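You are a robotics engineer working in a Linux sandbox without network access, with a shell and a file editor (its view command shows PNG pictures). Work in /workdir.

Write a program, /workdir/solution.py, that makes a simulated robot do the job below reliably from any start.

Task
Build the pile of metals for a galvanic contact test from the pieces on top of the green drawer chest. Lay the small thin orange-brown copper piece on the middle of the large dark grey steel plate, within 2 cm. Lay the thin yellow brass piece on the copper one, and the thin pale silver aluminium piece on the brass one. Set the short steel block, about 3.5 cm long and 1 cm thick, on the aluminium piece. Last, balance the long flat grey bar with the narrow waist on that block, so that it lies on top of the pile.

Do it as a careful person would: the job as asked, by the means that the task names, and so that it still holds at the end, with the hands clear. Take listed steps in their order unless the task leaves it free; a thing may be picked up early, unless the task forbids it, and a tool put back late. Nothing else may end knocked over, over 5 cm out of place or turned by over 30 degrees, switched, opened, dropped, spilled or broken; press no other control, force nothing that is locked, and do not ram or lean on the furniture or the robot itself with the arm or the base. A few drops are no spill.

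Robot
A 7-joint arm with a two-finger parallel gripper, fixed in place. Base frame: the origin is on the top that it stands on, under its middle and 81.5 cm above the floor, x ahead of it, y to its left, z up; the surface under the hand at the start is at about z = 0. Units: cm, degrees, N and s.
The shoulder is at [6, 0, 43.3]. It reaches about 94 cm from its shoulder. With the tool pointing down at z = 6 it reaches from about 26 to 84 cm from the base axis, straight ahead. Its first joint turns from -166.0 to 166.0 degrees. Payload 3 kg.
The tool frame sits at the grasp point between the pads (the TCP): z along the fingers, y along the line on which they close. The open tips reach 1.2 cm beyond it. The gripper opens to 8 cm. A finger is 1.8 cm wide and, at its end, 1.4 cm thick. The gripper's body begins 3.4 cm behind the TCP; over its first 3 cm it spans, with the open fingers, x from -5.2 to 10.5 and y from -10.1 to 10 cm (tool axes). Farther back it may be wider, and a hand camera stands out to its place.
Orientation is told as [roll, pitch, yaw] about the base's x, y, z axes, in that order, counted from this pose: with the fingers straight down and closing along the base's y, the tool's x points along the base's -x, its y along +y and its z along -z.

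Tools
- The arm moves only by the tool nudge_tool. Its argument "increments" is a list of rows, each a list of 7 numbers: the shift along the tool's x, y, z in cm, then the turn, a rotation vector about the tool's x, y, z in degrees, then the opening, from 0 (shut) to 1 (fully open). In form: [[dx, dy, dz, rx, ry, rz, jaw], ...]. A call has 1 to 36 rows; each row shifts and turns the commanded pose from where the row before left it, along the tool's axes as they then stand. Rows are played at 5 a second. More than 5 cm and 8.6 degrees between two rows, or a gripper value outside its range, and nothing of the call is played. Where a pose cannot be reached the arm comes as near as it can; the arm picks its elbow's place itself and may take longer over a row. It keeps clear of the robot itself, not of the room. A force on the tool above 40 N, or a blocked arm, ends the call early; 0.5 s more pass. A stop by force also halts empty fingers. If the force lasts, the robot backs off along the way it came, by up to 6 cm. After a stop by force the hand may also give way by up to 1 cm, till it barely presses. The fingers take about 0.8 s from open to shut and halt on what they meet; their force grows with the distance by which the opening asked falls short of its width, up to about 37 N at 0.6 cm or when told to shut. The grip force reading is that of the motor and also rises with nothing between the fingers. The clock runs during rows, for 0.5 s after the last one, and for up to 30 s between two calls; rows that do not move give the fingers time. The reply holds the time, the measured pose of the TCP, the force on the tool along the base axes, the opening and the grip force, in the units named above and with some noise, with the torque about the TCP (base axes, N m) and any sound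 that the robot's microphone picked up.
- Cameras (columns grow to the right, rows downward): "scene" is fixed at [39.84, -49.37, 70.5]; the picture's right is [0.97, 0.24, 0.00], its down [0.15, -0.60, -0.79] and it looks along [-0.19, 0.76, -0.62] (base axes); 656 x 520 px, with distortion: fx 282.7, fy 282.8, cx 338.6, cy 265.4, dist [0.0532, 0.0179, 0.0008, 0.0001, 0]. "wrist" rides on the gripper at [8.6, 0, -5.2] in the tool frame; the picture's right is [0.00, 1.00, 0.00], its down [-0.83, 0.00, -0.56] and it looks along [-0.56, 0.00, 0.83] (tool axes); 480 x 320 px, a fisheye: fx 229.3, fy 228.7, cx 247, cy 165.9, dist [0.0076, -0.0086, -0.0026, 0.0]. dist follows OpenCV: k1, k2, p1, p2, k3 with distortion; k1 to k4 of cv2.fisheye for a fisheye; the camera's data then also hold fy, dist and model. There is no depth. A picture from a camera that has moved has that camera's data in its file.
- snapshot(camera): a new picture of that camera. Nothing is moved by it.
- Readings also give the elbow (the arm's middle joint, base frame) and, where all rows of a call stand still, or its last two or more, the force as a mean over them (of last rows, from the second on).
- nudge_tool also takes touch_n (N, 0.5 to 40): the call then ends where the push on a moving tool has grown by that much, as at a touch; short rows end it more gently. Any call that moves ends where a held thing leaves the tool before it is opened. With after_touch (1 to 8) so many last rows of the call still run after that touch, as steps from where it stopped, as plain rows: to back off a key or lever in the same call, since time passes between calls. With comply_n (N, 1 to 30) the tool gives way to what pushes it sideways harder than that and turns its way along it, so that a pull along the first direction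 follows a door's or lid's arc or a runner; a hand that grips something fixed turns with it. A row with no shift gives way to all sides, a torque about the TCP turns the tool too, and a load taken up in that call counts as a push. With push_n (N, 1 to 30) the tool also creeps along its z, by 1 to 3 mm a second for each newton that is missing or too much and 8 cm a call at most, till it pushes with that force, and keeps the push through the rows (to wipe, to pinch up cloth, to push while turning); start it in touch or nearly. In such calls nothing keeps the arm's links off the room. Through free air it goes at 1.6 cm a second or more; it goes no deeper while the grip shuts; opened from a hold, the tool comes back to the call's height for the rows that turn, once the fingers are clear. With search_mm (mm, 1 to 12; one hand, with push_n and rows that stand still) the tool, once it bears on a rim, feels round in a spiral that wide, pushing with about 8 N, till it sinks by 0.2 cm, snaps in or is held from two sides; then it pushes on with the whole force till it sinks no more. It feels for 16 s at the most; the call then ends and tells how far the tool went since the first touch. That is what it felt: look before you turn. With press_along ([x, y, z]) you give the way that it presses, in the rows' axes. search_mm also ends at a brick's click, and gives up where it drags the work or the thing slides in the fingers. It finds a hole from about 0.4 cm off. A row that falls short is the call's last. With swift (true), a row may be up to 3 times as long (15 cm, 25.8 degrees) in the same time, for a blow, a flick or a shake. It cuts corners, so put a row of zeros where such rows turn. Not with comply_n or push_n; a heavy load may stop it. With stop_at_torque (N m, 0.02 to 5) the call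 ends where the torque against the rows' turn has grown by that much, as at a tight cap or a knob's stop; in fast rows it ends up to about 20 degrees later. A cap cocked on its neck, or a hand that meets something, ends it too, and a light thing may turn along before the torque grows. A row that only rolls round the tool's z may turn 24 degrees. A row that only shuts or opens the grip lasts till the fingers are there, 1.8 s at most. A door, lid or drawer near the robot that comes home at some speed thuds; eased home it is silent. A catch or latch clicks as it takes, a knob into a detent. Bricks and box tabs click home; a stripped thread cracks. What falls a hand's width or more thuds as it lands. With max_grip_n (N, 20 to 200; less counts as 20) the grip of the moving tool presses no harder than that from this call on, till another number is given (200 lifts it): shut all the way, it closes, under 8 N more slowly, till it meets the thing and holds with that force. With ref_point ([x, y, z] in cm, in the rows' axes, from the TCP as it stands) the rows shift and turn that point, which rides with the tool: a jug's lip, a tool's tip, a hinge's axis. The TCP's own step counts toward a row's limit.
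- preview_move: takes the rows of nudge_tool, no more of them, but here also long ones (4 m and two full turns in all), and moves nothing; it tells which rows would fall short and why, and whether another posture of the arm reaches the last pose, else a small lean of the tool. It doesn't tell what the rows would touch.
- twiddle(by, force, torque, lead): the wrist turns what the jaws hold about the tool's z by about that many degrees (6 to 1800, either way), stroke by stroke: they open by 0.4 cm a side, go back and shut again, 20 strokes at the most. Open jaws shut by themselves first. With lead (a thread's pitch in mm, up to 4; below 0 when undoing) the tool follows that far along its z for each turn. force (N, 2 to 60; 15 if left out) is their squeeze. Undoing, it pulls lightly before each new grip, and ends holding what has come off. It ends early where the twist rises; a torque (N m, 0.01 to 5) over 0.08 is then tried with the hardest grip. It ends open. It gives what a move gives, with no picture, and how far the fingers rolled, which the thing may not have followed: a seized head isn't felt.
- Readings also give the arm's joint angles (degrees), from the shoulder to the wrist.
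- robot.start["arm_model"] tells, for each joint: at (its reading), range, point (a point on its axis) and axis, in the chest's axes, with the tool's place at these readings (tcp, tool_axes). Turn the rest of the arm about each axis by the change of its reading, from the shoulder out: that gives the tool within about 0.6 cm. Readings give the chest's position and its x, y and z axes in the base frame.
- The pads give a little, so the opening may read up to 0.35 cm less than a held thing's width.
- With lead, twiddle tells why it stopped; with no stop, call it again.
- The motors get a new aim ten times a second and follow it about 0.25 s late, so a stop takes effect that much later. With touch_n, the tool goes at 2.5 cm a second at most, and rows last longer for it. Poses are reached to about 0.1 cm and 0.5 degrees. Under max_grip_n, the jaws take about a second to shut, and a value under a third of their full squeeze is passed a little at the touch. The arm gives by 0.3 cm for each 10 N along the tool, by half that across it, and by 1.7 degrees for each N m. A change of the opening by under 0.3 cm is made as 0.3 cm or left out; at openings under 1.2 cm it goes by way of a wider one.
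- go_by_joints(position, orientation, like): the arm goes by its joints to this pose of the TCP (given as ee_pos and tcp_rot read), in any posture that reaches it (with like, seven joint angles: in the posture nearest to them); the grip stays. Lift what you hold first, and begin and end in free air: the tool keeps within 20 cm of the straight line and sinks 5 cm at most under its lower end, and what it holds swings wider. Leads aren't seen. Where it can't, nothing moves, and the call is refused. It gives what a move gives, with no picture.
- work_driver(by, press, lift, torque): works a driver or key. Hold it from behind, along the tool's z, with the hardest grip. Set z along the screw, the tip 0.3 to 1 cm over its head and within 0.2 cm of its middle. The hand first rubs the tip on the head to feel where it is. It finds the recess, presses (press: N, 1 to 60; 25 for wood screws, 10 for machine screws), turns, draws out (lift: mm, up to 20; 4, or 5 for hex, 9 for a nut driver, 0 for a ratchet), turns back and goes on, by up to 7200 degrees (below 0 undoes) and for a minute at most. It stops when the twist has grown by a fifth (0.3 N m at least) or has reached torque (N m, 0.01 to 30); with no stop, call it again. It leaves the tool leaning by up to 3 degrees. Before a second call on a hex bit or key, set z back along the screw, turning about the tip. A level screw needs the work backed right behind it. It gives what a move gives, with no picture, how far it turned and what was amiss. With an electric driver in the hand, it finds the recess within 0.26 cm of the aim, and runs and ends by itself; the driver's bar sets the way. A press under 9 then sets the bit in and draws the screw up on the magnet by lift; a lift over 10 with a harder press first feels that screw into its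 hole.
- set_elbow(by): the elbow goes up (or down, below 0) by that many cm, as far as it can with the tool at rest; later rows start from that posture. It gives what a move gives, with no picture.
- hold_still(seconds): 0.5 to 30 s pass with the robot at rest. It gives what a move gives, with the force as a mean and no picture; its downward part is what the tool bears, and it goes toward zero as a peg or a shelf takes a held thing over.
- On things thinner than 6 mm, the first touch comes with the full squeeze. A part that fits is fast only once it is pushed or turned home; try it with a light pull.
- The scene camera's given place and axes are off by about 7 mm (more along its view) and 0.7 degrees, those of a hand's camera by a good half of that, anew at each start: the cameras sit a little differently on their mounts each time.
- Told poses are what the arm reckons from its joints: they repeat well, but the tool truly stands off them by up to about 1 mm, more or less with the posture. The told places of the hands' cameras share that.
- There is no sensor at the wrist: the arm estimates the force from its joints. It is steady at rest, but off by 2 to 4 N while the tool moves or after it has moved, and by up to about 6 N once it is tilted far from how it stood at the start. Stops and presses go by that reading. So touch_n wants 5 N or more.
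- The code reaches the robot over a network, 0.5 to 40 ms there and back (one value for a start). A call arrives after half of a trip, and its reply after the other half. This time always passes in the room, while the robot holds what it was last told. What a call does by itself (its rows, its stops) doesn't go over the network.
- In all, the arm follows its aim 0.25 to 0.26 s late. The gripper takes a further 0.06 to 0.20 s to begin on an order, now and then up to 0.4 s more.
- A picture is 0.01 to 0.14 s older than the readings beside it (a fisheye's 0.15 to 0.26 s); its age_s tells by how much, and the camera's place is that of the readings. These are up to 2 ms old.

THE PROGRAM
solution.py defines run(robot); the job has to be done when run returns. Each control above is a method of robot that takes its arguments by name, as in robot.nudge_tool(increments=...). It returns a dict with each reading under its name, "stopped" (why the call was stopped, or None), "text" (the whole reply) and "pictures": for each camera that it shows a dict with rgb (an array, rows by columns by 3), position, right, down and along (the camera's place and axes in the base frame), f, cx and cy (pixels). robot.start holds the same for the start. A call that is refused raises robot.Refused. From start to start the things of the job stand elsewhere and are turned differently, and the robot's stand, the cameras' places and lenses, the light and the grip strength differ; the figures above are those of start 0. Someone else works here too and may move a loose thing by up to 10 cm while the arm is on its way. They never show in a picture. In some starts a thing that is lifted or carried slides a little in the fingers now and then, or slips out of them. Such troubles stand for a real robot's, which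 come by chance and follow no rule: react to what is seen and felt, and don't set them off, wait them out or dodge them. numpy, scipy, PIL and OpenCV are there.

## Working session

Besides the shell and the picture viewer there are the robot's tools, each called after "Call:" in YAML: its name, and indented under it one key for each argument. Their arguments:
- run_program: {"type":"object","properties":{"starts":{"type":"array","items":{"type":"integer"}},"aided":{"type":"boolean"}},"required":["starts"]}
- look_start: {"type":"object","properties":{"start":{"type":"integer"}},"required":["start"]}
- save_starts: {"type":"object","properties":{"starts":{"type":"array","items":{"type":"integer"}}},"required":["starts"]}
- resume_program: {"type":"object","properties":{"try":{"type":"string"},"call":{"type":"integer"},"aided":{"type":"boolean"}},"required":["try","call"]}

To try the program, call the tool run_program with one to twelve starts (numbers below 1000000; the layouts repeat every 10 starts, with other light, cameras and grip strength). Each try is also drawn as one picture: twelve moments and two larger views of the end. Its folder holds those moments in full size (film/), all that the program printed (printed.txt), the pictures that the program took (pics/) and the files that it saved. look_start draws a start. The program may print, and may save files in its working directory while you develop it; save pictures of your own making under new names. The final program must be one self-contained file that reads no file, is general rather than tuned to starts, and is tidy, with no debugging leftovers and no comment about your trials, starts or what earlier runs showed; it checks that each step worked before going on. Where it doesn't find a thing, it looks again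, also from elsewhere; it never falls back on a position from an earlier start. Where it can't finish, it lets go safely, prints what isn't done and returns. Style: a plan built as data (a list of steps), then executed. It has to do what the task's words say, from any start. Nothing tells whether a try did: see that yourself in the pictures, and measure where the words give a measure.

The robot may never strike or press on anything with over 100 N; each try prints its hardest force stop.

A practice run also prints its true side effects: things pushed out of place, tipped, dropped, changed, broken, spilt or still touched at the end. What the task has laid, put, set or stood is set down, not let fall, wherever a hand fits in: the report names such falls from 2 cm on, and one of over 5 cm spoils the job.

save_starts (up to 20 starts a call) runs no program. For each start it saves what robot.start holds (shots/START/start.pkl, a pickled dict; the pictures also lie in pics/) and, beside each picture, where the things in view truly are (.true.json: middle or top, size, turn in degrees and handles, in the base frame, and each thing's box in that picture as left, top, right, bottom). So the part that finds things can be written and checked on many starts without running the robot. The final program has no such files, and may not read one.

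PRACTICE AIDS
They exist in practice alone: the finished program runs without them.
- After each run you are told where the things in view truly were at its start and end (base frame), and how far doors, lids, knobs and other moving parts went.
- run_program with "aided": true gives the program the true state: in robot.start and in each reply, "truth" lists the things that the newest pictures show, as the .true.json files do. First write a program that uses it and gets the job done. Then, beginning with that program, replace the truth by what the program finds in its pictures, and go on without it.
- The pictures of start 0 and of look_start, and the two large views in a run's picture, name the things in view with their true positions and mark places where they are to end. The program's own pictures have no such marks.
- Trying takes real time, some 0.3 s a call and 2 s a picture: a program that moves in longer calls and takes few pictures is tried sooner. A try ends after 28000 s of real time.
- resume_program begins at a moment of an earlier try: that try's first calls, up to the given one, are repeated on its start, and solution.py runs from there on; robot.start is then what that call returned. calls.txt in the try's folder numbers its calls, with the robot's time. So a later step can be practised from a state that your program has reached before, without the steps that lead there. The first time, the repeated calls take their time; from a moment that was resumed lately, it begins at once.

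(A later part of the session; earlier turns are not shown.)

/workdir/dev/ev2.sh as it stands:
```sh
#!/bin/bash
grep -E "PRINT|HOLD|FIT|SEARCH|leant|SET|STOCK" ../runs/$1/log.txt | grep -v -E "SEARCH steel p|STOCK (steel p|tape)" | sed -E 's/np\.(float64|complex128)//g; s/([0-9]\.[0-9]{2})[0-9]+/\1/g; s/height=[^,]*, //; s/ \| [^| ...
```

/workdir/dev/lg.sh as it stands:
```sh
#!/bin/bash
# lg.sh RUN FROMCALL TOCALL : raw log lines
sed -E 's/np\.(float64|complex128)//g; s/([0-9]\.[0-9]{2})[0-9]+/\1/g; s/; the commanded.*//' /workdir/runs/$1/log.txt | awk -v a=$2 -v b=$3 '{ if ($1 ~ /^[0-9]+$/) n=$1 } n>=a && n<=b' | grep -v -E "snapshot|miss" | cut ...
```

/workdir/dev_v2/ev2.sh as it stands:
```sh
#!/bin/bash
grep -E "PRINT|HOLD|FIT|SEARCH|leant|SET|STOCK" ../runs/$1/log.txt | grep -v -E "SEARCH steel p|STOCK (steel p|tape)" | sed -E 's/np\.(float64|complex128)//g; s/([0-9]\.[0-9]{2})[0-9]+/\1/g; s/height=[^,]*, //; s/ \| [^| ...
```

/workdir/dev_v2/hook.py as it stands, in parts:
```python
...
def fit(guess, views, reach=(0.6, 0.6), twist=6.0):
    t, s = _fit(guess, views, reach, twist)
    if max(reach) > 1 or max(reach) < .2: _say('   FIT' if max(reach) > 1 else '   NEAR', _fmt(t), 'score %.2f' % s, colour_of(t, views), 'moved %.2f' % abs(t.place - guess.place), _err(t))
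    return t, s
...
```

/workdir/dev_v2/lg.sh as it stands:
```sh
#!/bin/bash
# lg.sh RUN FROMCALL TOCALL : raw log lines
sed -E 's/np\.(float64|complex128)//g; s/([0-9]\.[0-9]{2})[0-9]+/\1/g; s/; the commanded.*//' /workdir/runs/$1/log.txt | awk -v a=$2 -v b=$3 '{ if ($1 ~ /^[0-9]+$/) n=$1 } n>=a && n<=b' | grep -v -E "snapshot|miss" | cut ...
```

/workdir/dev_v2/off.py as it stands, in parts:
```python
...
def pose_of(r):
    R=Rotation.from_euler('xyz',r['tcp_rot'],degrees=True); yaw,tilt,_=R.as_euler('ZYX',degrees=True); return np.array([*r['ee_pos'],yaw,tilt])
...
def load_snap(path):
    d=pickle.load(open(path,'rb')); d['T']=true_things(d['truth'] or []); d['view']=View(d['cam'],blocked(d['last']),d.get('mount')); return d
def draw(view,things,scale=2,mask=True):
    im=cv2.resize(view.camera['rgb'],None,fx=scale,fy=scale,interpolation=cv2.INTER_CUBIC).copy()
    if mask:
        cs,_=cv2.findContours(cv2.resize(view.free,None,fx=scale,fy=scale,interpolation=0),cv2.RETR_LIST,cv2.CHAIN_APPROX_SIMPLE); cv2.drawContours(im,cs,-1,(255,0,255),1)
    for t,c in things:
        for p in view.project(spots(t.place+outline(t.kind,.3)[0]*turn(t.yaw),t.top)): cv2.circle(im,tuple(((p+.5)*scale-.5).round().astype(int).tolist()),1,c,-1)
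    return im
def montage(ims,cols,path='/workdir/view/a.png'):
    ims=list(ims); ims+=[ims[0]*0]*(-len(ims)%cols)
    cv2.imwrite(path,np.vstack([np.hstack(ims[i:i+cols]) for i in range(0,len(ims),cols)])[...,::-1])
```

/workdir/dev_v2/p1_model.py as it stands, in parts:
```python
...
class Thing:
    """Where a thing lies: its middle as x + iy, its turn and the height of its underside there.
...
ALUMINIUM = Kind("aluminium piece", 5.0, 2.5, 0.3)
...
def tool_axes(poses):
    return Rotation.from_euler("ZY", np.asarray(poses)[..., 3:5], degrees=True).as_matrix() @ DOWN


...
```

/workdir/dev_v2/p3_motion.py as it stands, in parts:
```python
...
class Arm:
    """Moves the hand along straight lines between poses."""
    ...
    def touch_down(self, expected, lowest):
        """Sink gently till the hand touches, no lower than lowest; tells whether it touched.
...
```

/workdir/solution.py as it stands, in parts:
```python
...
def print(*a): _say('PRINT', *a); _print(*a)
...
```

```bash
cd /workdir/dev; grep -n -B8 -A6 -i "above 40\|force on" ../runs/020_start209/log.txt | sed -E 's/np\.(float64|complex128)//g; s/([0-9]\.[0-9]{2})[0-9]+/\1/g' | cut -c1-200 | head -60; ./ev2.sh 020_start209 | grep -E "PRINT|HOLD"
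```

```text
45-35 nudge 3  [39.82, -61.45, 7.56] [0.0, 0.1, 44.8] F [-2.0, -0.9, -0.6] w 7.99 0.1 [-60, 58, -2, 84, 2, 38, -107] wall 24.9  t 52.8  
46-37 snapshot
47-   NEAR copper (39.83 -61.36 y44.7 z0.00) score 0.88 orange moved 0.07 
48-   FIT copper (39.83 -61.36 y44.7 z0.00) score 0.88 orange moved 0.07 
49-HOLD copper piece Hold(angle=0, tilt=0, offset=(0j), height=(1.25), span=(2.5), opening=(4.5), awkward=False) [0. 0. 3. 0. 0.]
50-38 nudge 2  [39.73, -61.47, 7.59] [0.0, 0.1, 44.8] F [-0.2, -1.3, 0.2] w 4.5 0.0 [-60, 57, -2, 84, 2, 38, -107] wall 24.9  t 56.1  
51-39 nudge 2  [39.81, -61.33, 4.22] [0.0, 0.1, 44.8] F [-0.3, -1.1, 0.8] w 4.5 0.1 [-60, 62, -1, 82, 2, 36, -107] wall 25.1  t 57.0  
52-40 nudge 4  [39.87, -61.33, 1.68] [-0.1, -0.4, 44.8] F [-0.3, -0.3, -0.7] w 4.5 0.0 [-60, 66, -1, 79, 2, 36, -107] wall 25.5  t 58.4  
53:41 nudge 10 touch [39.91, -61.43, 1.36] [-0.1, -0.3, 44.8] F [2.2, -1.1, 1.3] w 4.5 0.0 [-60, 66, -1, 78, 2, 36, -107] wall 25.5  t 60.2 stopped in row 7: the force on the tool changed by as much a
54-42 nudge 1  [39.86, -61.33, 1.49] [-0.2, -0.4, 44.8] F [0.8, -1.0, 0.2] w 4.5 0.2 [-60, 66, -1, 79, 2, 36, -107] wall 25.5  t 61.0  
55-43 nudge 2  [39.87, -61.33, 1.47] [0.1, -0.5, 44.8] F [0.2, -0.4, -0.9] w 2.38 31.8 [-60, 66, -1, 78, 2, 36, -107] wall 25.5  t 62.5  
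56-44 nudge 1  [39.82, -61.47, 1.66] [0.3, 0.0, 44.3] F [2.4, -1.2, -1.2] w 2.38 31.9 [-60, 66, -1, 78, 2, 36, -106] wall 25.3  t 63.2  
57-45 nudge 4  [39.81, -61.27, 4.26] [-0.2, 0.2, 44.8] F [1.4, 0.1, -1.8] w 2.38 32.3 [-60, 62, -1, 82, 2, 36, -107] wall 25.1  t 64.5  
58-46 nudge 9  [30.98, -47.02, 5.09] [0.1, 0.0, 80.7] F [0.8, -1.0, -2.0] w 2.38 32.2 [-68, 42, 4, 124, -12, 14, -134] wall 27.6  t 66.9  
59-48 snapshot
60-   FIT copper (30.83 -47.02 y81.2 z3.59) score 0.65 orange moved 0.14 
61-   SEARCH steel p(30.79 -47.06 y-8.9 z0.00) 0.59 | steel p(30.80 -47.06 y-8.8 z0.00) 0.58 | steel p(33.04 -45.37 y81.1 z0.00) 0.41 0.5s
62-SET copper (30.93 -47.02 y80.9 z0.80) Hold(angle=0, tilt=0, offset=(0j), height=(1.47), span=(2.5), opening=(4.5), awkward=False) [ 30.93 -47.02   2.27  80.86   0.  ]
63-49 nudge 4  [30.96, -46.99, 2.91] [-0.1, 0.3, 80.7] F [1.1, -2.8, 0.1] w 2.38 31.3 [-67, 46, 3, 122, -12, 12, -134] wall 27.6  t 69.8  
64:50 nudge 13 touch [30.88, -47.0, 2.24] [-0.1, 0.2, 80.7] F [1.6, -0.3, 0.6] w 2.38 32.1 [-67, 47, 3, 122, -12, 12, -134] wall 27.6  t 72.0 stopped in row 8: the force on the tool changed by as much
65-51 nudge 1  [30.89, -46.99, 2.31] [-0.1, 0.2, 80.7] F [-0.1, -0.3, -1.0] w 2.38 31.6 [-67, 47, 3, 122, -12, 12, -134] wall 27.6  t 72.7  
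66-52 nudge 2  [30.89, -46.99, 2.31] [-0.1, 0.2, 80.7] F [-0.1, -0.3, -0.6] w 4.46 0.0 [-67, 47, 3, 122, -12, 12, -134] wall 27.6  t 73.8  
67-53 nudge 6  [30.9, -47.04, 5.38] [-0.1, 0.3, 80.7] F [1.4, 0.2, 0.6] w 4.46 0.0 [-68, 42, 4, 124, -12, 14, -134] wall 27.7  t 75.6  
68-54 nudge 2  [30.96, -46.97, 8.28] [0.2, -0.2, 80.6] F [2.6, -1.1, -0.5] w 4.46 0.0 [-69, 37, 6, 126, -12, 17, -134] wall 27.5  t 76.6  
69-56 snapshot
70-   NEAR copper (30.77 -47.02 y80.4 z0.80) score 0.84 orange moved 0.16 
--
83-64 nudge 3  [30.87, -24.24, 7.59] [0.1, 0.0, -75.3] F [0.7, -0.7, -0.3] w 7.99 0.2 [-45, 28, 1, 159, 4, -7, 28] wall 12.4  t 90.6  
84-66 snapshot
85-   NEAR brass p(30.87 -24.20 y14.7 z0.00) score 0.86 yellow moved 0.02 
86-   FIT brass p(30.87 -24.20 y14.7 z0.00) score 0.87 yellow moved 0.02 
87-HOLD brass piece Hold(angle=270, tilt=0, offset=(0j), height=(1.25), span=(5.0), opening=(7.0), awkward=False) [0. 0. 3. 0. 0.]
88-67 nudge 2  [30.89, -24.26, 7.58] [0.1, 0.0, -75.3] F [1.2, -0.5, 0.5] w 6.98 0.1 [-45, 28, 1, 158, 4, -7, 28] wall 12.4  t 93.0  
89-68 nudge 2  [30.88, -24.21, 4.26] [0.1, 0.0, -75.3] F [1.0, -1.1, 0.4] w 6.98 0.1 [-45, 36, 2, 155, 4, -11, 28] wall 12.3  t 93.9  
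90-69 nudge 4  [30.82, -24.21, 1.7] [-0.4, -0.1, -75.3] F [1.6, -0.9, 0.1] w 6.98 0.1 [-44, 41, 1, 153, 4, -14, 28] wall 12.2  t 95.2  
91:70 nudge 10 touch [30.93, -24.24, 1.3] [0.0, 0.0, -75.4] F [3.0, -1.1, 0.7] w 6.98 0.1 [-45, 42, 2, 152, 4, -14, 28] wall 12.3  t 97.5 stopped in row 9: the force on the tool changed by as much as 
92-71 nudge 1  [30.83, -24.24, 1.34] [0.1, 0.0, -75.3] F [4.2, -1.8, 0.7] w 6.98 0.0 [-45, 42, 2, 152, 4, -14, 28] wall 12.3  t 98.3  
93-72 nudge 2  [30.85, -24.24, 1.34] [0.1, 0.0, -75.3] F [4.3, -2.0, 1.0] w 4.9 31.8 [-45, 42, 2, 152, 4, -14, 28] wall 12.3  t 99.6  
94-73 nudge 2  [30.83, -24.23, 1.72] [0.1, 0.0, -75.3] F [0.6, -0.7, 0.0] w 4.9 32.3 [-45, 41, 2, 153, 4, -14, 28] wall 12.3  t 100.5  
95-74 nudge 4  [30.87, -24.15, 4.26] [0.1, 0.0, -75.3] F [1.7, -3.6, 0.5] w 4.9 32.0 [-45, 36, 2, 155, 4, -11, 28] wall 12.2  t 101.8  
96-75 nudge 5  [40.63, -25.82, 4.27] [-0.2, -0.2, -101.0] F [0.1, -2.7, -2.0] w 4.9 31.9 [-31, 38, -1, 141, 20, 1, 48] wall 5.8  t 103.9  
97-76 go_by 0  [40.66, -25.87, 4.24] [-0.3, -0.1, -101.1] F [0.4, -2.0, 0.8] w 4.9 32.1 [-36, 38, 0, 142, 3, 1, 62] wall 7.9  t 105.0  
--
103-81 nudge 4  [50.46, -34.36, 4.56] [-0.1, -0.2, -81.9] F [1.2, -0.4, -0.9] w 4.9 32.0 [-46, 46, 7, 117, -17, 18, 56] wall 9.3  t 111.0  
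104-82 nudge 10  [50.33, -44.74, 4.75] [0.0, 0.0, -15.5] F [-0.7, -1.8, -1.5] w 4.9 32.3 [-66, 55, 20, 101, -34, 30, -9] wall 17.1  t 113.5  
105-83 nudge 10  [30.91, -47.05, 4.96] [0.0, -0.2, -24.5] F [1.3, -0.8, -2.8] w 4.9 31.7 [-82, 45, 15, 122, -36, 17, -12] wall 30.3  t 116.0  
106-85 snapshot
107-   FIT brass p(30.83 -46.95 y-294.9 z3.66) score 0.46 yellow moved 0.16 
108-   SEARCH steel p(30.86 -47.05 y-8.8 z0.00) 0.42 | steel p(30.87 -47.05 y-8.9 z0.00) 0.41 | steel p(28.59 -48.74 y81.1 z0.00) 0.30 0.4s
109-SET brass p(30.93 -47.02 y65.4 z1.10) Hold(angle=270, tilt=0, offset=(0j), height=(1.34), span=(5.0), opening=(7.0), awkward=False) [ 30.93 -47.02   2.44 -24.58   0.  ]
110-86 nudge 4  [30.9, -47.03, 3.04] [0.0, -0.2, -24.5] F [0.0, -0.2, 0.3] w 4.9 31.9 [-80, 47, 13, 120, -37, 16, -11] wall 30.5  t 118.8  
111:87 nudge 12 touch [30.97, -47.05, 2.45] [0.0, -0.2, -24.5] F [0.8, -0.4, 0.2] w 4.9 31.6 [-80, 48, 12, 120, -37, 16, -11] wall 30.4  t 121.1 stopped in row 9: the force on the tool changed by as m
112-88 nudge 1  [30.98, -47.03, 2.54] [0.0, -0.2, -24.5] F [2.1, -1.4, -1.8] w 4.9 32.5 [-80, 48, 13, 120, -37, 16, -11] wall 30.3  t 121.8  
113-89 nudge 2  [30.98, -47.03, 2.53] [0.2, 0.0, -24.4] F [3.4, -0.2, 0.2] w 6.98 0.0 [-80, 48, 13, 120, -36, 16, -11] wall 30.4  t 123.1  
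114-90 nudge 5  [30.98, -47.05, 5.48] [0.2, 0.0, -24.4] F [2.8, -1.4, 0.7] w 6.98 0.0 [-82, 44, 15, 122, -35, 18, -13] wall 30.2  t 124.7  
115-91 nudge 2  [30.87, -47.01, 8.68] [-0.5, 0.0, -24.5] F [1.0, -0.8, -2.1] w 6.98 0.0 [-83, 39, 17, 125, -33, 20, -14] wall 29.7  t 125.7  
116-93 snapshot
117-   NEAR brass p(30.95 -47.01 y65.0 z1.10) score 0.67 yellow moved 0.02 
--
127-99 nudge 14  [18.73, -23.41, 7.58] [-0.2, 0.1, -110.6] F [0.9, -1.5, 1.4] w 7.99 0.2 [-62, 28, 1, 170, 2, -18, 48] wall 18.4  t 137.8  
HOLD copper piece angle=0, tilt=0, offset=(0j), opening=(4.5), awkward=False) [0. 0. 3. 0. 0.]
HOLD copper piece angle=0, tilt=0, offset=(0j), opening=(4.5), awkward=False) [0. 0. 3. 0. 0.]
PRINT The copper piece lies on the steel plate.
HOLD brass piece angle=270, tilt=0, offset=(0j), opening=(7.0), awkward=False) [0. 0. 3. 0. 0.]
HOLD brass piece angle=270, tilt=0, offset=(0j), opening=(7.0), awkward=False) [0. 0. 3. 0. 0.]
PRINT The brass piece lies on the copper piece.
HOLD aluminium piece angle=270, tilt=16, offset=(-0.48+0j), opening=(7.0), awkward=False) [0. 0. 3. 0. 0.]
HOLD aluminium piece angle=270, tilt=16, offset=(-0.48+0j), opening=(7.0), awkward=False) [0. 0. 3. 0. 0.]
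PRINT The aluminium piece lies on the brass piece.
HOLD steel block angle=255, tilt=16, offset=(0.13+0j), opening=(5.74), awkward=True) [0. 0. 3. 0. 0.]
HOLD steel block angle=255, tilt=16, offset=(0.13+0j), opening=(5.74), awkward=True) [0. 0. 3. 0. 0.]
PRINT Looking again: the steel block needs a better grip.
HOLD steel block angle=0, tilt=0, offset=(0j), opening=(3.4), awkward=False) [0. 0. 3. 0. 0.]
HOLD steel block angle=0, tilt=0, offset=(0j), opening=(3.4), awkward=False) [0. 0. 3. 0. 0.]
PRINT The steel block lies on the aluminium piece.
HOLD flat bar angle=0, tilt=16, offset=(0.13+0j), opening=(3.25), awkward=False) [0. 0. 3. 0. 0.]
HOLD flat bar angle=0, tilt=16, offset=(0.13+0j), opening=(3.25), awkward=False) [0. 0. 3. 0. 0.]
PRINT The flat bar lies on the steel block.
```

```bash
cd /workdir/dev; ls ../runs/020_start209 | grep -v snap; grep -v "force on the tool changed" ../runs/020_start209/log.txt | grep -E "stopped|F \[[^]]*[0-9]{2}\.[0-9]" | sed -E 's/np\.(float64|complex128)//g; s/([0-9]\.[0-9]{2})[0-9]+/\1/g' | cut -c1-230; echo; for r in 200 201 204 205 206 207 208; do echo $r; grep -v "force on the tool changed" ../runs/020_start$r/log.txt | grep -E "stopped|F \[[^]]*[0-9]{2}\.[0-9]" | cut -c1-230; done; head -3 ../runs/020_start209/calls.txt; grep -i -n "force" ../runs/020_start209/calls.txt | head
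```

```text
calls.txt
film
film.png
log.txt
pics
printed.txt
solution.py
141 nudge 10 touch [24.15, -6.91, 1.45] [0.0, 16.0, -30.8] F [0.9, -2.3, -0.3] w 5.76 0.0 [-29, 42, 8, 166, 14, -12, -5] wall 3.3  t 192.6 stopped in row 7: the force on the tool passed its limit at 40 N (the readi 

200
201
204
187 nudge 5  [40.46, 17.42, 4.84] [0.3, -8.0, 113.8] F [-0.4, -0.1, 1.8] w 0.0 22.8 [7, 36, 12, 150, -10, -4, -87] wall 7.6  t 235.7 stopped in row 5: the held thing left the tool; the commanded pose is now t 
PRINT Looking again: stopped in row 5: the held thing left the tool; the commanded pose is now the measured one.
279 nudge 7  [30.13, -9.86, 4.37] [-0.2, 0.3, -19.5] F [0.3, 0.3, -1.0] w 0.0 20.3 [-20, 37, -2, 167, -3, -24, 0] wall 24.8  t 351.5 stopped in row 5: the held thing left the tool; the commanded pose is now t 
PRINT Looking again: stopped in row 5: the held thing left the tool; the commanded pose is now the measured one.
205
230 nudge 12  [22.52, 39.61, 4.57] [0.0, 0.2, 67.9] F [0.1, 0.2, -0.2] w 0.0 16.7 [62, 37, 1, 142, -22, 2, 17] wall 12.7  t 305.3 stopped in row 7: the held thing left the tool; the commanded pose is now t 
PRINT Looking again: stopped in row 7: the held thing left the tool; the commanded pose is now the measured one.
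206
207
82 nudge 18  [23.77, -21.03, 4.8] [-0.3, 15.6, -93.4] F [-1.0, 0.2, -1.0] w 1.29 0.1 [-68, 32, 17, 160, 31, 2, 9] wall 16.1  t 113.3 stopped in row 10: the held thing left the tool; the commanded pose is now  
PRINT Looking again: stopped in row 10: the held thing left the tool; the commanded pose is now the measured one.
177 nudge 13  [21.97, -30.58, 4.38] [-0.3, 0.2, 17.3] F [-0.5, -0.2, -0.1] w 0.0 25.8 [-64, 36, 6, 155, 19, -12, -95] wall 19.9  t 226.5 stopped in row 5: the held thing left the tool; the commanded pose is now t 
PRINT Looking again: stopped in row 5: the held thing left the tool; the commanded pose is now the measured one.
322 nudge 3  [48.76, -32.2, 4.42] [0.1, 0.1, 151.5] F [-1.2, -0.3, -1.4] w 0.0 27.0 [-40, 44, 2, 123, -7, 14, -183] wall 8.1  t 389.1 stopped in row 3: the held thing left the tool; the commanded pose is now t 
PRINT Looking again: stopped in row 3: the held thing left the tool; the commanded pose is now the measured one.
208
51 nudge 19  [36.83, 41.4, 4.82] [0.1, -0.1, 71.5] F [-0.3, -1.1, -0.6] w 0.0 27.5 [64, 42, -7, 126, 22, 13, -35] wall 13.1  t 67.7 stopped in row 12: the held thing left the tool; the commanded pose is now  
PRINT Looking again: stopped in row 12: the held thing left the tool; the commanded pose is now the measured one.
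1 2.7 s nudge_tool
2 6.4 s go_by_joints
3 7.8 s nudge_tool
```

```bash
cd /workdir/dev; ./lg.sh 020_start209 132 152 200; echo ----; grep -n "did not get" -B8 ../runs/020_start206/log.txt | sed -E 's/np\.(float64|complex128)//g; s/([0-9]\.[0-9]{2})[0-9]+/\1/g' | cut -c1-220
```

```text
132 go_by 0  [42.83, -36.98, 24.01] [0.1, 0.1, -29.9] F [1.5, -1.1, -1.5] w 7.96 0.1 [-42, 13, -3, 133, 1, 34, -16] wall 13.1  t 180.4  
133 nudge 3  [39.98, -33.33, 21.33] [0.0, 0.0, -26.7] F [1.2, -0.4, 1.0] w 7.96 0.1 [-42, 11, -2, 142, 1, 27, -18] wall 12.7  t 181.5  
134 nudge 3  [37.18, -29.83, 18.63] [-0.1, -0.1, -23.1] F [1.5, -1.5, -2.2] w 7.96 0.1 [-42, 11, -2, 150, 1, 19, -21] wall 12.3  t 182.7  
135 nudge 11  [25.95, -15.36, 7.83] [-0.2, 0.1, -10.0] F [1.1, -1.5, 0.8] w 7.96 0.1 [-36, 28, -1, 173, -1, -20, -27] wall 10.9  t 185.4  
   NEAR steel b(24.30 -6.99 y74.2 z0.00) score 0.75 grey moved 0.11 
   FIT steel b(24.30 -6.99 y74.2 z0.00) score 0.76 grey moved 0.11 
HOLD steel block Hold(angle=255, tilt=16, offset=(0.13+0j), height=(1.44), span=(3.74), opening=(5.74), awkward=True) [0. 0. 3. 0. 0.]
138 nudge 2  [25.97, -15.39, 7.85] [-0.2, 0.1, -10.0] F [1.5, -1.5, 1.0] w 5.76 0.1 [-37, 28, -1, 173, -1, -20, -27] wall 10.9  t 188.0  
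139 nudge 5  [24.14, -6.95, 4.5] [0.0, 16.3, -30.6] F [0.9, -0.7, -1.3] w 5.76 0.1 [-28, 33, 8, 170, 15, -7, -5] wall 3.7  t 189.5  
140 nudge 4  [24.2, -6.93, 1.87] [0.1, 16.0, -30.8] F [0.5, -1.9, -0.4] w 5.76 0.0 [-29, 40, 8, 166, 14, -11, -5] wall 3.4  t 190.8  
141 nudge 10 touch [24.15, -6.91, 1.45] [0.0, 16.0, -30.8] F [0.9, -2.3, -0.3] w 5.76 0.0 [-29, 42, 8, 166, 14, -12, -5] wall 3.3  t 192.6 stopped in row 7: the force on the tool passed its limit at 4
142 nudge 1  [24.14, -6.91, 1.58] [0.1, 16.0, -30.8] F [1.1, -1.5, -1.0] w 5.76 0.0 [-29, 41, 8, 166, 14, -12, -5] wall 3.4  t 193.3  
143 nudge 2  [24.14, -6.91, 1.57] [0.1, 16.0, -30.8] F [0.9, -1.6, -0.9] w 3.64 32.1 [-29, 41, 8, 166, 14, -12, -5] wall 3.4  t 194.9  
144 nudge 2  [24.22, -6.9, 1.89] [0.1, 16.0, -30.8] F [0.7, -2.3, -1.5] w 3.64 31.8 [-29, 40, 8, 166, 14, -11, -5] wall 3.4  t 195.8  
145 nudge 4  [24.18, -6.89, 4.37] [0.1, 16.0, -30.8] F [1.3, 0.4, 0.4] w 3.64 32.5 [-29, 34, 8, 170, 14, -7, -4] wall 3.8  t 197.2  
PRINT Looking again: the steel block needs a better grip.
146 go_by 0  [24.17, -6.89, 4.32] [0.1, 16.0, -30.8] F [1.9, -1.4, -1.1] w 3.64 32.2 [-29, 34, 8, 170, 14, -8, -4] wall 3.8  t 198.4  
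147 go_by 0  [24.23, -6.92, 4.27] [0.1, 16.0, -30.8] F [1.7, -3.3, -0.5] w 3.64 31.5 [-29, 34, 8, 170, 14, -8, -4] wall 3.8  t 199.8  
148 nudge 3  [27.09, -10.05, 4.8] [0.1, 16.0, -30.8] F [0.6, -2.8, -4.2] w 3.64 31.9 [-27, 31, 4, 165, 14, 0, -6] wall 4.5  t 200.9  
149 go_by 0  [27.07, -10.06, 4.75] [0.2, 16.0, -30.8] F [1.1, -1.3, -0.6] w 3.64 32.0 [-30, 31, 2, 165, -5, 0, 7] wall 6.5  t 202.1  
150 nudge 3  [30.27, -13.19, 5.26] [0.1, 16.0, -30.8] F [2.3, -0.9, -0.6] w 3.64 31.8 [-32, 29, 2, 160, -5, 7, 5] wall 7.3  t 203.2  
SET steel b(30.35 -13.28 y-285.8 z0.00) Hold(angle=255, tilt=16, offset=(0.13+0j), height=(1.57), span=(3.74), opening=(5.74), awkward=True) [ 30.23 -13.21   1.57 -30.8   16.  ]
151 nudge 6  [30.2, -13.3, 2.16] [0.1, 16.0, -30.8] F [0.9, -0.8, -0.5] w 3.64 32.1 [-31, 37, 1, 156, -5, 3, 5] wall 6.9  t 204.9  
152 nudge 13 touch [30.23, -13.28, 1.56] [0.0, 16.1, -30.8] F [0.4, -0.1, 1.7] w 3.64 32.0 [-31, 38, 0, 156, -5, 3, 6] wall 6.7  t 207.2 stopped in row 9: the force on the tool changed by as much as w
----
157-124 nudge 3  [21.66, -2.27, 4.55] [0.6, 30.0, -36.9] F [1.2, 0.6, -0.8] w 4.48 0.0 [-15, 32, 8, 165, 51, 14, -22] wall 22.8  t 167.2  
158-   miss [ 0.37 -0.15  0.02 -0.39  0.  ]
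159-125 nudge 4  [21.3, -2.07, 1.93] [-0.4, 30.2, -36.7] F [0.8, 0.0, 1.2] w 4.48 0.1 [-17, 40, 10, 162, 52, 10, -24] wall 22.2  t 168.7  
160-126 nudge 9 touch [21.33, -2.05, 1.54] [0.1, 30.1, -36.3] F [0.5, 0.2, 1.8] w 4.48 0.1 [-18, 41, 11, 161, 52, 9, -26] wall 22.4  t 170.5 stopped in row 6: the force on the tool changed by as much as was asked; th 
161-127 nudge 1  [21.35, -2.04, 1.65] [0.2, 30.1, -36.4] F [0.4, 0.2, 0.8] w 4.48 0.1 [-18, 41, 11, 161, 52, 9, -26] wall 22.4  t 171.2  
162-128 nudge 2  [21.35, -2.04, 1.64] [0.2, 30.1, -36.3] F [0.4, 0.1, 0.8] w 2.36 30.3 [-18, 41, 11, 161, 52, 9, -26] wall 22.4  t 172.6  
163-129 nudge 2  [21.27, -2.12, 1.99] [-0.4, 30.2, -36.7] F [-0.9, 0.7, -0.7] w 2.36 30.0 [-17, 40, 10, 162, 52, 10, -25] wall 22.3  t 173.5  
164-130 nudge 4  [21.32, -2.16, 2.51] [-0.1, 30.0, -36.8] F [-1.7, 0.4, -1.1] w 2.36 30.0 [-17, 38, 10, 163, 52, 10, -25] wall 22.4  t 174.4  
165:PRINT Looking again: the arm did not get to where it was sent.
```

```bash
cd /workdir/dev; cat p1_model.py p2_vision.py p3_motion.py p4_job.py > /workdir/solution.py; cat >> /workdir/solution.py <<'EOF'

def run(robot):
    arm = Arm(robot); arm.opening = 5.74
    print(arm.reading['text'])
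    arm.touch_down(1.44, 0.94)
    print(arm.reading['text'])
    for cam in ('scene', 'wrist'):
        robot.snapshot(camera=cam)
EOF
```

```text
(no output)
```

Call:
resume_program:
  try: "020_start209"
  call: 140

```text
start 209: the program ran to its end; ended at 193 s after 3 calls; force stops 1, the hardest at 40 N; side effects: none; picture: runs/021_start209/film.png
truly, at the start (base frame, cm): copper coupon middle [39.9, -61.4, 0.2], turned -135.0 degrees; mould base plate middle [30.9, -47.0, 0.4], turned 171.0 degrees; brass coupon middle [30.8, -24.2, 0.2], turned -165.0 degrees; aluminium coupon middle [15.1, -18.8, 0.2], turned -21.0 degrees; gauge block middle [24.3, -6.9, 0.5], turned 75.0 degrees; tensile bar middle [38.0, -31.4, 0.2], turned -178.0 degrees; wiring sheet middle [56.0, 23.6, 31.9], its own corners [[60.7, 41.1, 32.1], [38.1, 22.4, 30.0], [51.8, 6.6, 28.5], [74.1, 25.0, 32.3]], 100% lying open; tape measure middle [28.2, -34.8, 3.3], turned -176.0 degrees
truly, at the end (base frame, cm): copper coupon middle [30.9, -47.0, 1.0], turned -99.0 degrees; mould base plate middle [30.9, -47.0, 0.4], turned 171.0 degrees; aluminium coupon middle [31.1, -47.0, 1.6], turned 65.0 degrees; gauge block middle [24.3, -6.9, 0.5], turned 75.0 degrees; tensile bar middle [38.0, -31.4, 0.2], turned -178.0 degrees; specimen archive drawer A1 middle [4.6, -11.5, -11.1], slid to 0.0 (shut 0.0, open 33.5); tape measure middle [28.2, -34.8, 3.3], turned -176.0 degrees; specimen archive drawer A3 middle [4.6, -11.5, -22.5], slid to 0.0 (shut 0.0, open 33.5); specimen archive drawer A5 middle [4.6, -11.5, -33.9], slid to 0.0 (shut 0.0, open 33.5); specimen archive drawer A2 middle [39.4, -46.3, -11.1], slid to 0.0 (shut 0.0, open 33.5)
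truly, parts that move: specimen archive drawer A2 slides from 0 (shut) to 335 (open) mm: 0 at the start, 0 to 0 on the way, 0 at the end; specimen archive drawer A4 slides from 0 (shut) to 335 (open) mm: 0 at the start, 0 to 0 on the way, 0 at the end; specimen archive drawer A6 slides from 0 (shut) to 335 (open) mm: 0 at the start, 0 to 0 on the way, 0 at the end; specimen archive drawer A1 slides from 0 (shut) to 335 (open) mm: 0 at the start, 0 to 0 on the way, 0 at the end; specimen archive drawer A3 slides from 0 (shut) to 335 (open) mm: 0 at the start, 0 to 0 on the way, 0 at the end; specimen archive drawer A5 slides from 0 (shut) to 335 (open) mm: 0 at the start, 0 to 0 on the way, 0 at the end
clock: 190.8
ee_pos: [24.21, -6.93, 1.87]
tcp_rot: [0.1, 16.0, -30.8]
contact_force: [0.5, -1.9, -0.4]
wrist_torque: [0.24, -0.01, 0.04]
width: 5.76
grip_force: 0.1
joint angles: [-28.9, 40.4, 8.0, 166.5, 14.1, -11.1, -4.7]
elbow: [29.89, -11.91, 62.1]
joints allow a turn about the tool's z of: [190.0, -290.0]
chest position: [-0.01, -0.01, 43.28]
chest axes: [[1.0, 0.0, 0.0], [0.0, 1.0, 0.0], [0.0, 0.0, 1.0]]
clock: 192.6
ee_pos: [24.15, -6.92, 1.48]
tcp_rot: [0.0, 16.0, -30.8]
contact_force: [0.9, -2.3, -0.3]
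wrist_torque: [0.33, -0.08, -0.02]
width: 5.76
grip_force: 0.0
joint angles: [-28.8, 41.5, 7.9, 166.0, 14.0, -11.7, -4.7]
elbow: [30.31, -12.02, 61.6]
joints allow a turn about the tool's z of: [190.0, -290.0]
chest position: [-0.01, -0.01, 43.28]
chest axes: [[1.0, 0.0, 0.0], [0.0, 1.0, 0.0], [0.0, 0.0, 1.0]]
stops so far: 1, the hardest at 40 N
stopped in row 7: the force on the tool passed its limit at 40 N (the readings are from after the stop); the commanded pose is now the measured one
```

```bash
cd /workdir/dev; cat p1_model.py p2_vision.py p3_motion.py p4_job.py > /workdir/solution.py; cat >> /workdir/solution.py <<'EOF'

def run(robot):
    arm = Arm(robot); arm.opening = 5.74
    down = (np.array([0, 0, -0.05]) @ tool_axes(arm.pose)).tolist()
    for n in range(14):
        r = robot.nudge_tool(increments=[down + [0, 0, 0, 5.74 / 8]] + [[0] * 6 + [5.74 / 8]] * 2)
        print(r['ee_pos'], r['contact_force'], r['wrist_torque'], (r['stopped'] or '')[:70])
        if r['stopped'] or abs(r['contact_force'][2]) > 12: break
    for cam in ('scene', 'wrist'):
        robot.snapshot(camera=cam)
EOF
```

```text
(no output)
```

Call:
resume_program:
  try: "020_start209"
  call: 140

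```text
start 209: the program ran to its end; ended at 207 s after 16 calls; force stops 0; side effects: none; picture: runs/022_start209/film.png
truly, at the start (base frame, cm): copper coupon middle [39.9, -61.4, 0.2], turned -135.0 degrees; mould base plate middle [30.9, -47.0, 0.4], turned 171.0 degrees; brass coupon middle [30.8, -24.2, 0.2], turned -165.0 degrees; aluminium coupon middle [15.1, -18.8, 0.2], turned -21.0 degrees; gauge block middle [24.3, -6.9, 0.5], turned 75.0 degrees; tensile bar middle [38.0, -31.4, 0.2], turned -178.0 degrees; wiring sheet middle [56.0, 23.6, 31.9], its own corners [[60.7, 41.1, 32.1], [38.1, 22.4, 30.0], [51.8, 6.6, 28.5], [74.1, 25.0, 32.3]], 100% lying open; tape measure middle [28.2, -34.8, 3.3], turned -176.0 degrees
truly, at the end (base frame, cm): copper coupon middle [30.9, -47.0, 1.0], turned -99.0 degrees; mould base plate middle [30.9, -47.0, 0.4], turned 171.0 degrees; aluminium coupon middle [31.1, -47.0, 1.6], turned 65.0 degrees; gauge block middle [24.3, -6.9, 0.5], turned 75.0 degrees; tensile bar middle [38.0, -31.4, 0.2], turned -178.0 degrees; specimen archive drawer A1 middle [4.6, -11.5, -11.1], slid to 0.0 (shut 0.0, open 33.5); tape measure middle [28.2, -34.8, 3.3], turned -176.0 degrees; specimen archive drawer A3 middle [4.6, -11.5, -22.5], slid to 0.0 (shut 0.0, open 33.5); specimen archive drawer A5 middle [4.6, -11.5, -33.9], slid to 0.0 (shut 0.0, open 33.5); specimen archive drawer A2 middle [39.4, -46.3, -11.1], slid to 0.0 (shut 0.0, open 33.5)
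truly, parts that move: specimen archive drawer A1 slides from 0 (shut) to 335 (open) mm: 0 at the start, 0 to 0 on the way, 0 at the end; specimen archive drawer A3 slides from 0 (shut) to 335 (open) mm: 0 at the start, 0 to 0 on the way, 0 at the end; specimen archive drawer A5 slides from 0 (shut) to 335 (open) mm: 0 at the start, 0 to 0 on the way, 0 at the end; specimen archive drawer A2 slides from 0 (shut) to 335 (open) mm: 0 at the start, 0 to 0 on the way, 0 at the end
[24.19, -6.92, 1.88] [0.5, -1.9, -0.4] [0.24, -0.03, 0.05] 
[24.19, -6.93, 1.78] [0.0, -2.0, -0.1] [0.23, -0.16, 0.02] 
[24.19, -6.93, 1.78] [0.0, -2.1, 0.0] [0.24, -0.17, 0.01] 
[24.18, -6.9, 1.67] [0.6, -0.2, 0.7] [0.07, -0.15, 0.04] 
[24.18, -6.9, 1.67] [0.6, 0.0, 0.7] [0.04, -0.14, 0.04] 
[24.18, -6.92, 1.58] [1.2, 0.1, 1.3] [-0.09, -0.09, 0.03] 
[24.18, -6.92, 1.58] [1.1, 0.1, 1.3] [-0.09, -0.09, 0.04] 
[24.19, -6.9, 1.49] [1.5, -2.4, 0.9] [0.19, -0.12, -0.02] 
[24.19, -6.9, 1.49] [1.5, -2.3, 1.1] [0.19, -0.13, -0.03] 
[24.19, -6.9, 1.48] [1.2, -1.9, 4.2] [0.12, -0.1, -0.02] 
[24.19, -6.9, 1.48] [1.2, -1.9, 4.2] [0.11, -0.09, -0.05] 
[24.19, -6.9, 1.48] [0.8, -1.6, 8.0] [0.1, -0.11, -0.03] 
[24.19, -6.9, 1.48] [0.8, -1.7, 8.0] [0.1, -0.12, -0.01] 
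[24.19, -6.9, 1.48] [0.5, -1.5, 11.5] [0.1, -0.13, -0.01]
```

```bash
cd /workdir/dev; cat > u1.py <<'EOF'
from off import *
d=load_snap('/workdir/runs/020_start203/snap224.pkl')
t=Thing(ALUMINIUM,18.34+1.67j,4.6)
ims=[draw(d['view'],[(t,(0,255,0))],scale=1.5)]
import re
best=[]
for f in sorted(glob.glob('/workdir/runs/020_start203/snap*.pkl')):
    n=int(f[-7:-4])
    if 145<n<182:
        e=load_snap(f); th,s=fit(t,[e['view']]); print(n,pose_of(e['last']).round(1),round(s,2)); best.append((s,n,e))
best.sort(key=lambda b:-b[0])
ims+=[draw(b[2]['view'],[(t,(0,255,0))],scale=1.5) for b in best[:3]]
montage(ims,2)
EOF
python u1.py
```

```text
151 [ 45.2  14.5  26.  -79.8   0. ] 0.81
157 [ 67.3  14.4  26.  -86.6  -0.2] 0.63
162 [ 65.1   8.3  26.  -15.2   0. ] 0.0
165 [ 45.1   8.2  25.9 -15.2  -0.1] 0.0
168 [45.   0.4 26.1 74.6  0. ] 0.66
171 [67.2  2.4 26.1 75.1 -0. ] 0.0
175 [ 60.7   8.4  26.  164.4  -0.3] 0.36
178 [ 42.8   8.4  25.9 164.7   0. ] 0.66
181 [ 38.3   7.4   8.7 164.8   0.2] 0.34
```

View /workdir/view/a.png

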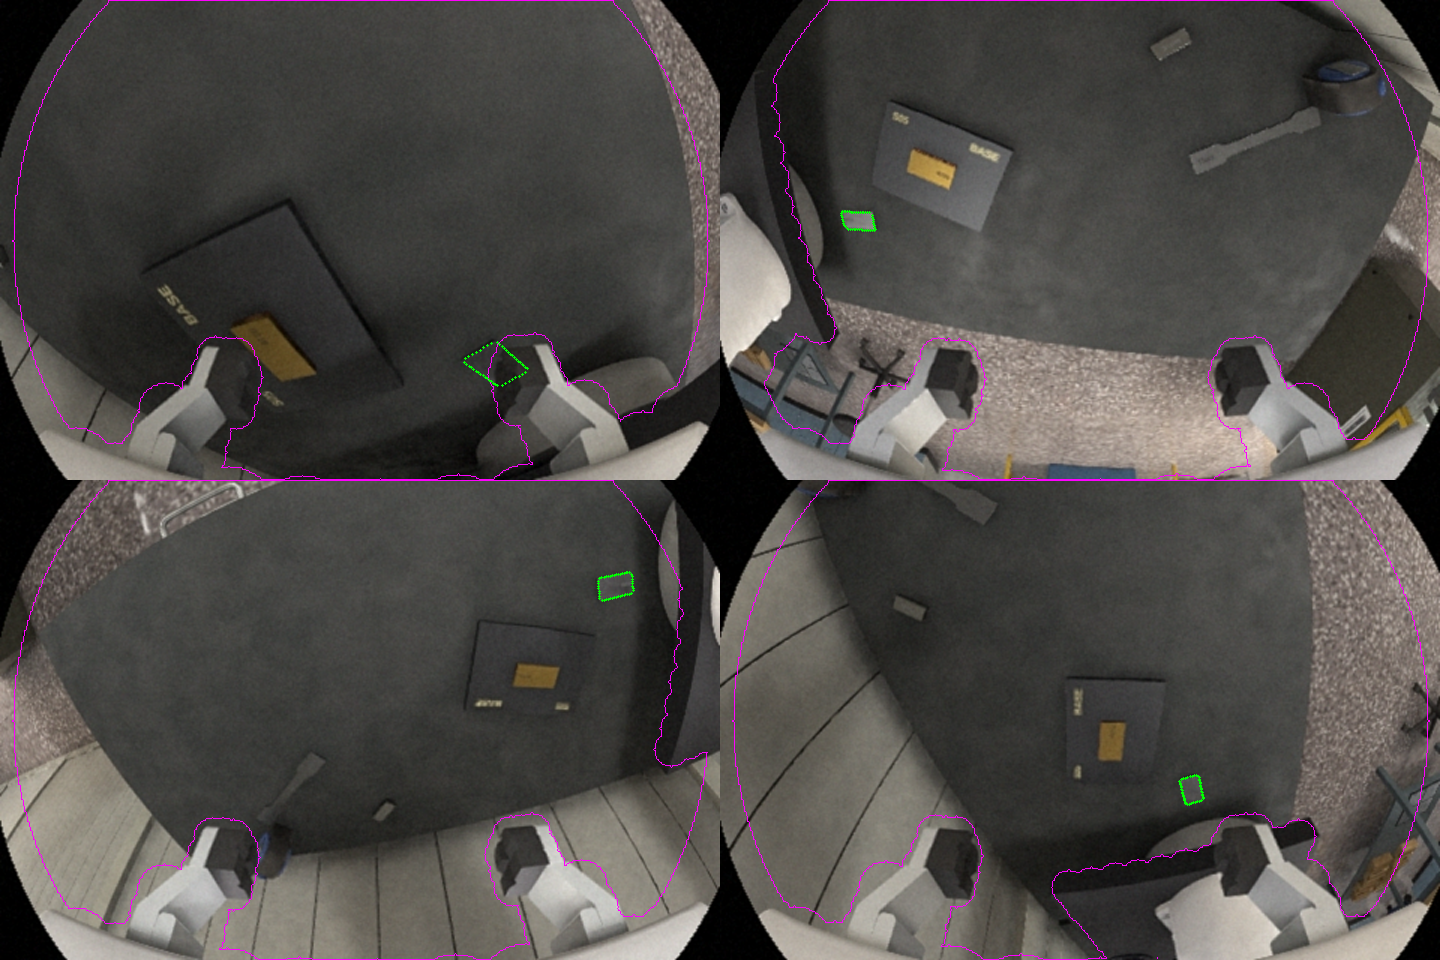

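```bash
cd /workdir/dev; cat fake.py rnd.py; nproc
```

```text
"""kinematic dry run of the planner with true places"""
from off import *
class Ref(Exception): pass
class FakeRobot:
    Refused=Ref
    def __init__(s,d): s.start=d
def dry(d,T,top,verbose=True):
    world=dict(T); log=[]
    def setpose(arm,p):
        arm.reading=dict(arm.reading,ee_pos=list(p[:3]),tcp_rot=list(Rotation.from_euler('ZY',p[3:],degrees=True).as_euler('xyz',degrees=True)),stopped=None)
    J={}
    def move(arm,goal,pace):
        rows=np.array(arm.rows(goal,pace)); assert np.linalg.norm(rows[:,:3],axis=1).max()<=5 and np.linalg.norm(rows[:,3:6],axis=1).max()<=8.6
        if J.get('press') is not None:
            k=J['press']; world[k]=replace(world[k],place=world[k].place+complex(*(goal-arm.pose)[:2])); J['press']=None if goal[2]>arm.pose[2]+.3 else k
            if verbose: print('   slide',k.name,arm.pose.round(1),goal.round(1))
        log.append(goal); setpose(arm,goal)
        if verbose>1: print('      move',goal.round(1))
    def touch(arm,e,l):
        p=arm.pose; p[2]=e; setpose(arm,p)
        if arm.opening==0 and not J['j'].held: J['press']=min(world,key=lambda k:abs(world[k].place-complex(*p[:2]))+9*(k==PLATE))
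        return True
    def opening(arm,o):
        arm.opening=o; job=J['j']; w=o
        if o==0 and arm.pose[2]<4.5:
            k=min(world,key=lambda k:abs(world[k].place-complex(*arm.pose[:2]))-world[k].z+9*(k==PLATE)); t=world.pop(k); J['k']=k
            a=wrap(arm.pose[3]-t.yaw,180); w=k.length if abs(abs(a)-90)<5 else k.width
            if verbose: print('   grip',k.name,arm.pose.round(1),'angle %.0f'%a)
        elif job.held:
            t=job.hold.piece(job.held,arm.pose); world[job.held]=replace(t,z=max([0]+[q.top for q in world.values() if abs(q.place-t.place)<1]))
            if verbose: print('   release',arm.pose.round(1),'yaw %.0f'%t.yaw)
        arm.reading=dict(arm.reading,width=w)
    Arm.move=move; Arm.touch_down=touch; Arm.set_opening=opening; Arm.straighten=lambda a,p:setpose(a,p); Arm.picture=lambda a:None; Job.glide=lambda j,r,g,p:j.move(g,p)
    def view(job,c,o=None): J['j']=job; return None
    Job.view=view; Job.check_load=lambda j:None; Job.check_plate=lambda j,v:None
    import off; off.View=lambda *a:None
    off.find_top=lambda v,t:top; off.find_mount=lambda v,t:0
    Job.calibrate=lambda j,v:None
    def stock(j,v): j.things=dict(world)
    Job.take_stock=stock
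    off.fit=lambda t,v,reach=0,twist=0:(world[t.kind],1.); off.colour_of=lambda t,v:t.kind.colour
    out=[]
    off.print=lambda *a:(out.append(a[0]),verbose and print(*a))
    t=time.time(); off.run(FakeRobot(d)); 
    return out,len(log),time.time()-t
if __name__=='__main__':
    for s in map(int,sys.argv[2:]):
        th=geo.truth(s); th.update(geo.truth(s+10))
        for f in glob.glob(f'/workdir/runs/004_start{s}/snap*.pkl'): th.update({t['name']:t for t in pickle.load(open(f,'rb'))['truth']})
        T=true_things(th.values()); sh=5*(s==3)
        print('== start',s); print(dry(geo.start(s),T,Top(geo.ROT[s],85,-18.3+sh,26+sh,30.2+sh),int(sys.argv[1]))[1:])
"""dry runs on random layouts"""
from fake import *
import off
def layout(seed):
    g=np.random.default_rng(seed); r=g.choice([0,45,-45]); T={}
    def ok(t,clear):
        rim=t.face(np.linspace(*np.transpose(t.kind.sides()),10))[0]; l=rim*turn(-r)
        return l.imag.min()>-19.5 and l.imag.max()<28.5 and l.real.max()<87 and abs(rim).min()>18 and all(o.beside(rim).min()>clear and o.beside(np.array(t.place))>0 and t.beside(np.array(o.place))>0 for o in T.values())
    for k,xs in ((PLATE,(29,62)),(BAR,(45,78)),(COPPER,(30,77)),(BRASS,(18,52)),(ALUMINIUM,(18,52)),(BLOCK,(18,52))):
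        while True:
            t=Thing(k,complex(g.uniform(*xs),g.uniform(-17,22))*turn(r),r+g.uniform(-90,90))
            if not(22<abs(t.place)<79 and ok(t,2.0)): continue
            if k==BAR:
                tp=Thing(TAPE,t.place+g.choice([-1,1])*turn(t.yaw)*(10.6+1j*g.choice([-1,1])*2.9),t.yaw+3)
                if not ok(tp,2.0): continue
                T[TAPE]=tp
            T[k]=t; break
    return r,T
def show(r,T): return ' '.join('%s(%.0f,%.0f,%.0f)'%(k.name[:2] if k!=BLOCK else 'BL',(t.place*turn(-r)).real,(t.place*turn(-r)).imag,wrap(t.yaw-r,180)) for k,t in T.items())
if __name__=='__main__':
    off.ROUNDS=8; verbose=int(os.environ.get('V',0))
    for seed in eval(sys.argv[1]):
        r,T=layout(seed); d=geo.start({0:1,45:0,-45:7}[r])
        out,n,t=dry(d,T,Top(r,85,-18.3,26,30.2),verbose)
        odd=[o for o in out if 'lies on' not in o]; bad=any('Not done' in o for o in out)
        print(seed,'FAIL' if bad else 'ok',r,n,'%.0fs'%t,*(([show(r,T)] if bad else [])+list(dict.fromkeys(o.replace('Looking again: ','') for o in odd if 'Not done' not in o))),flush=True)
2
```

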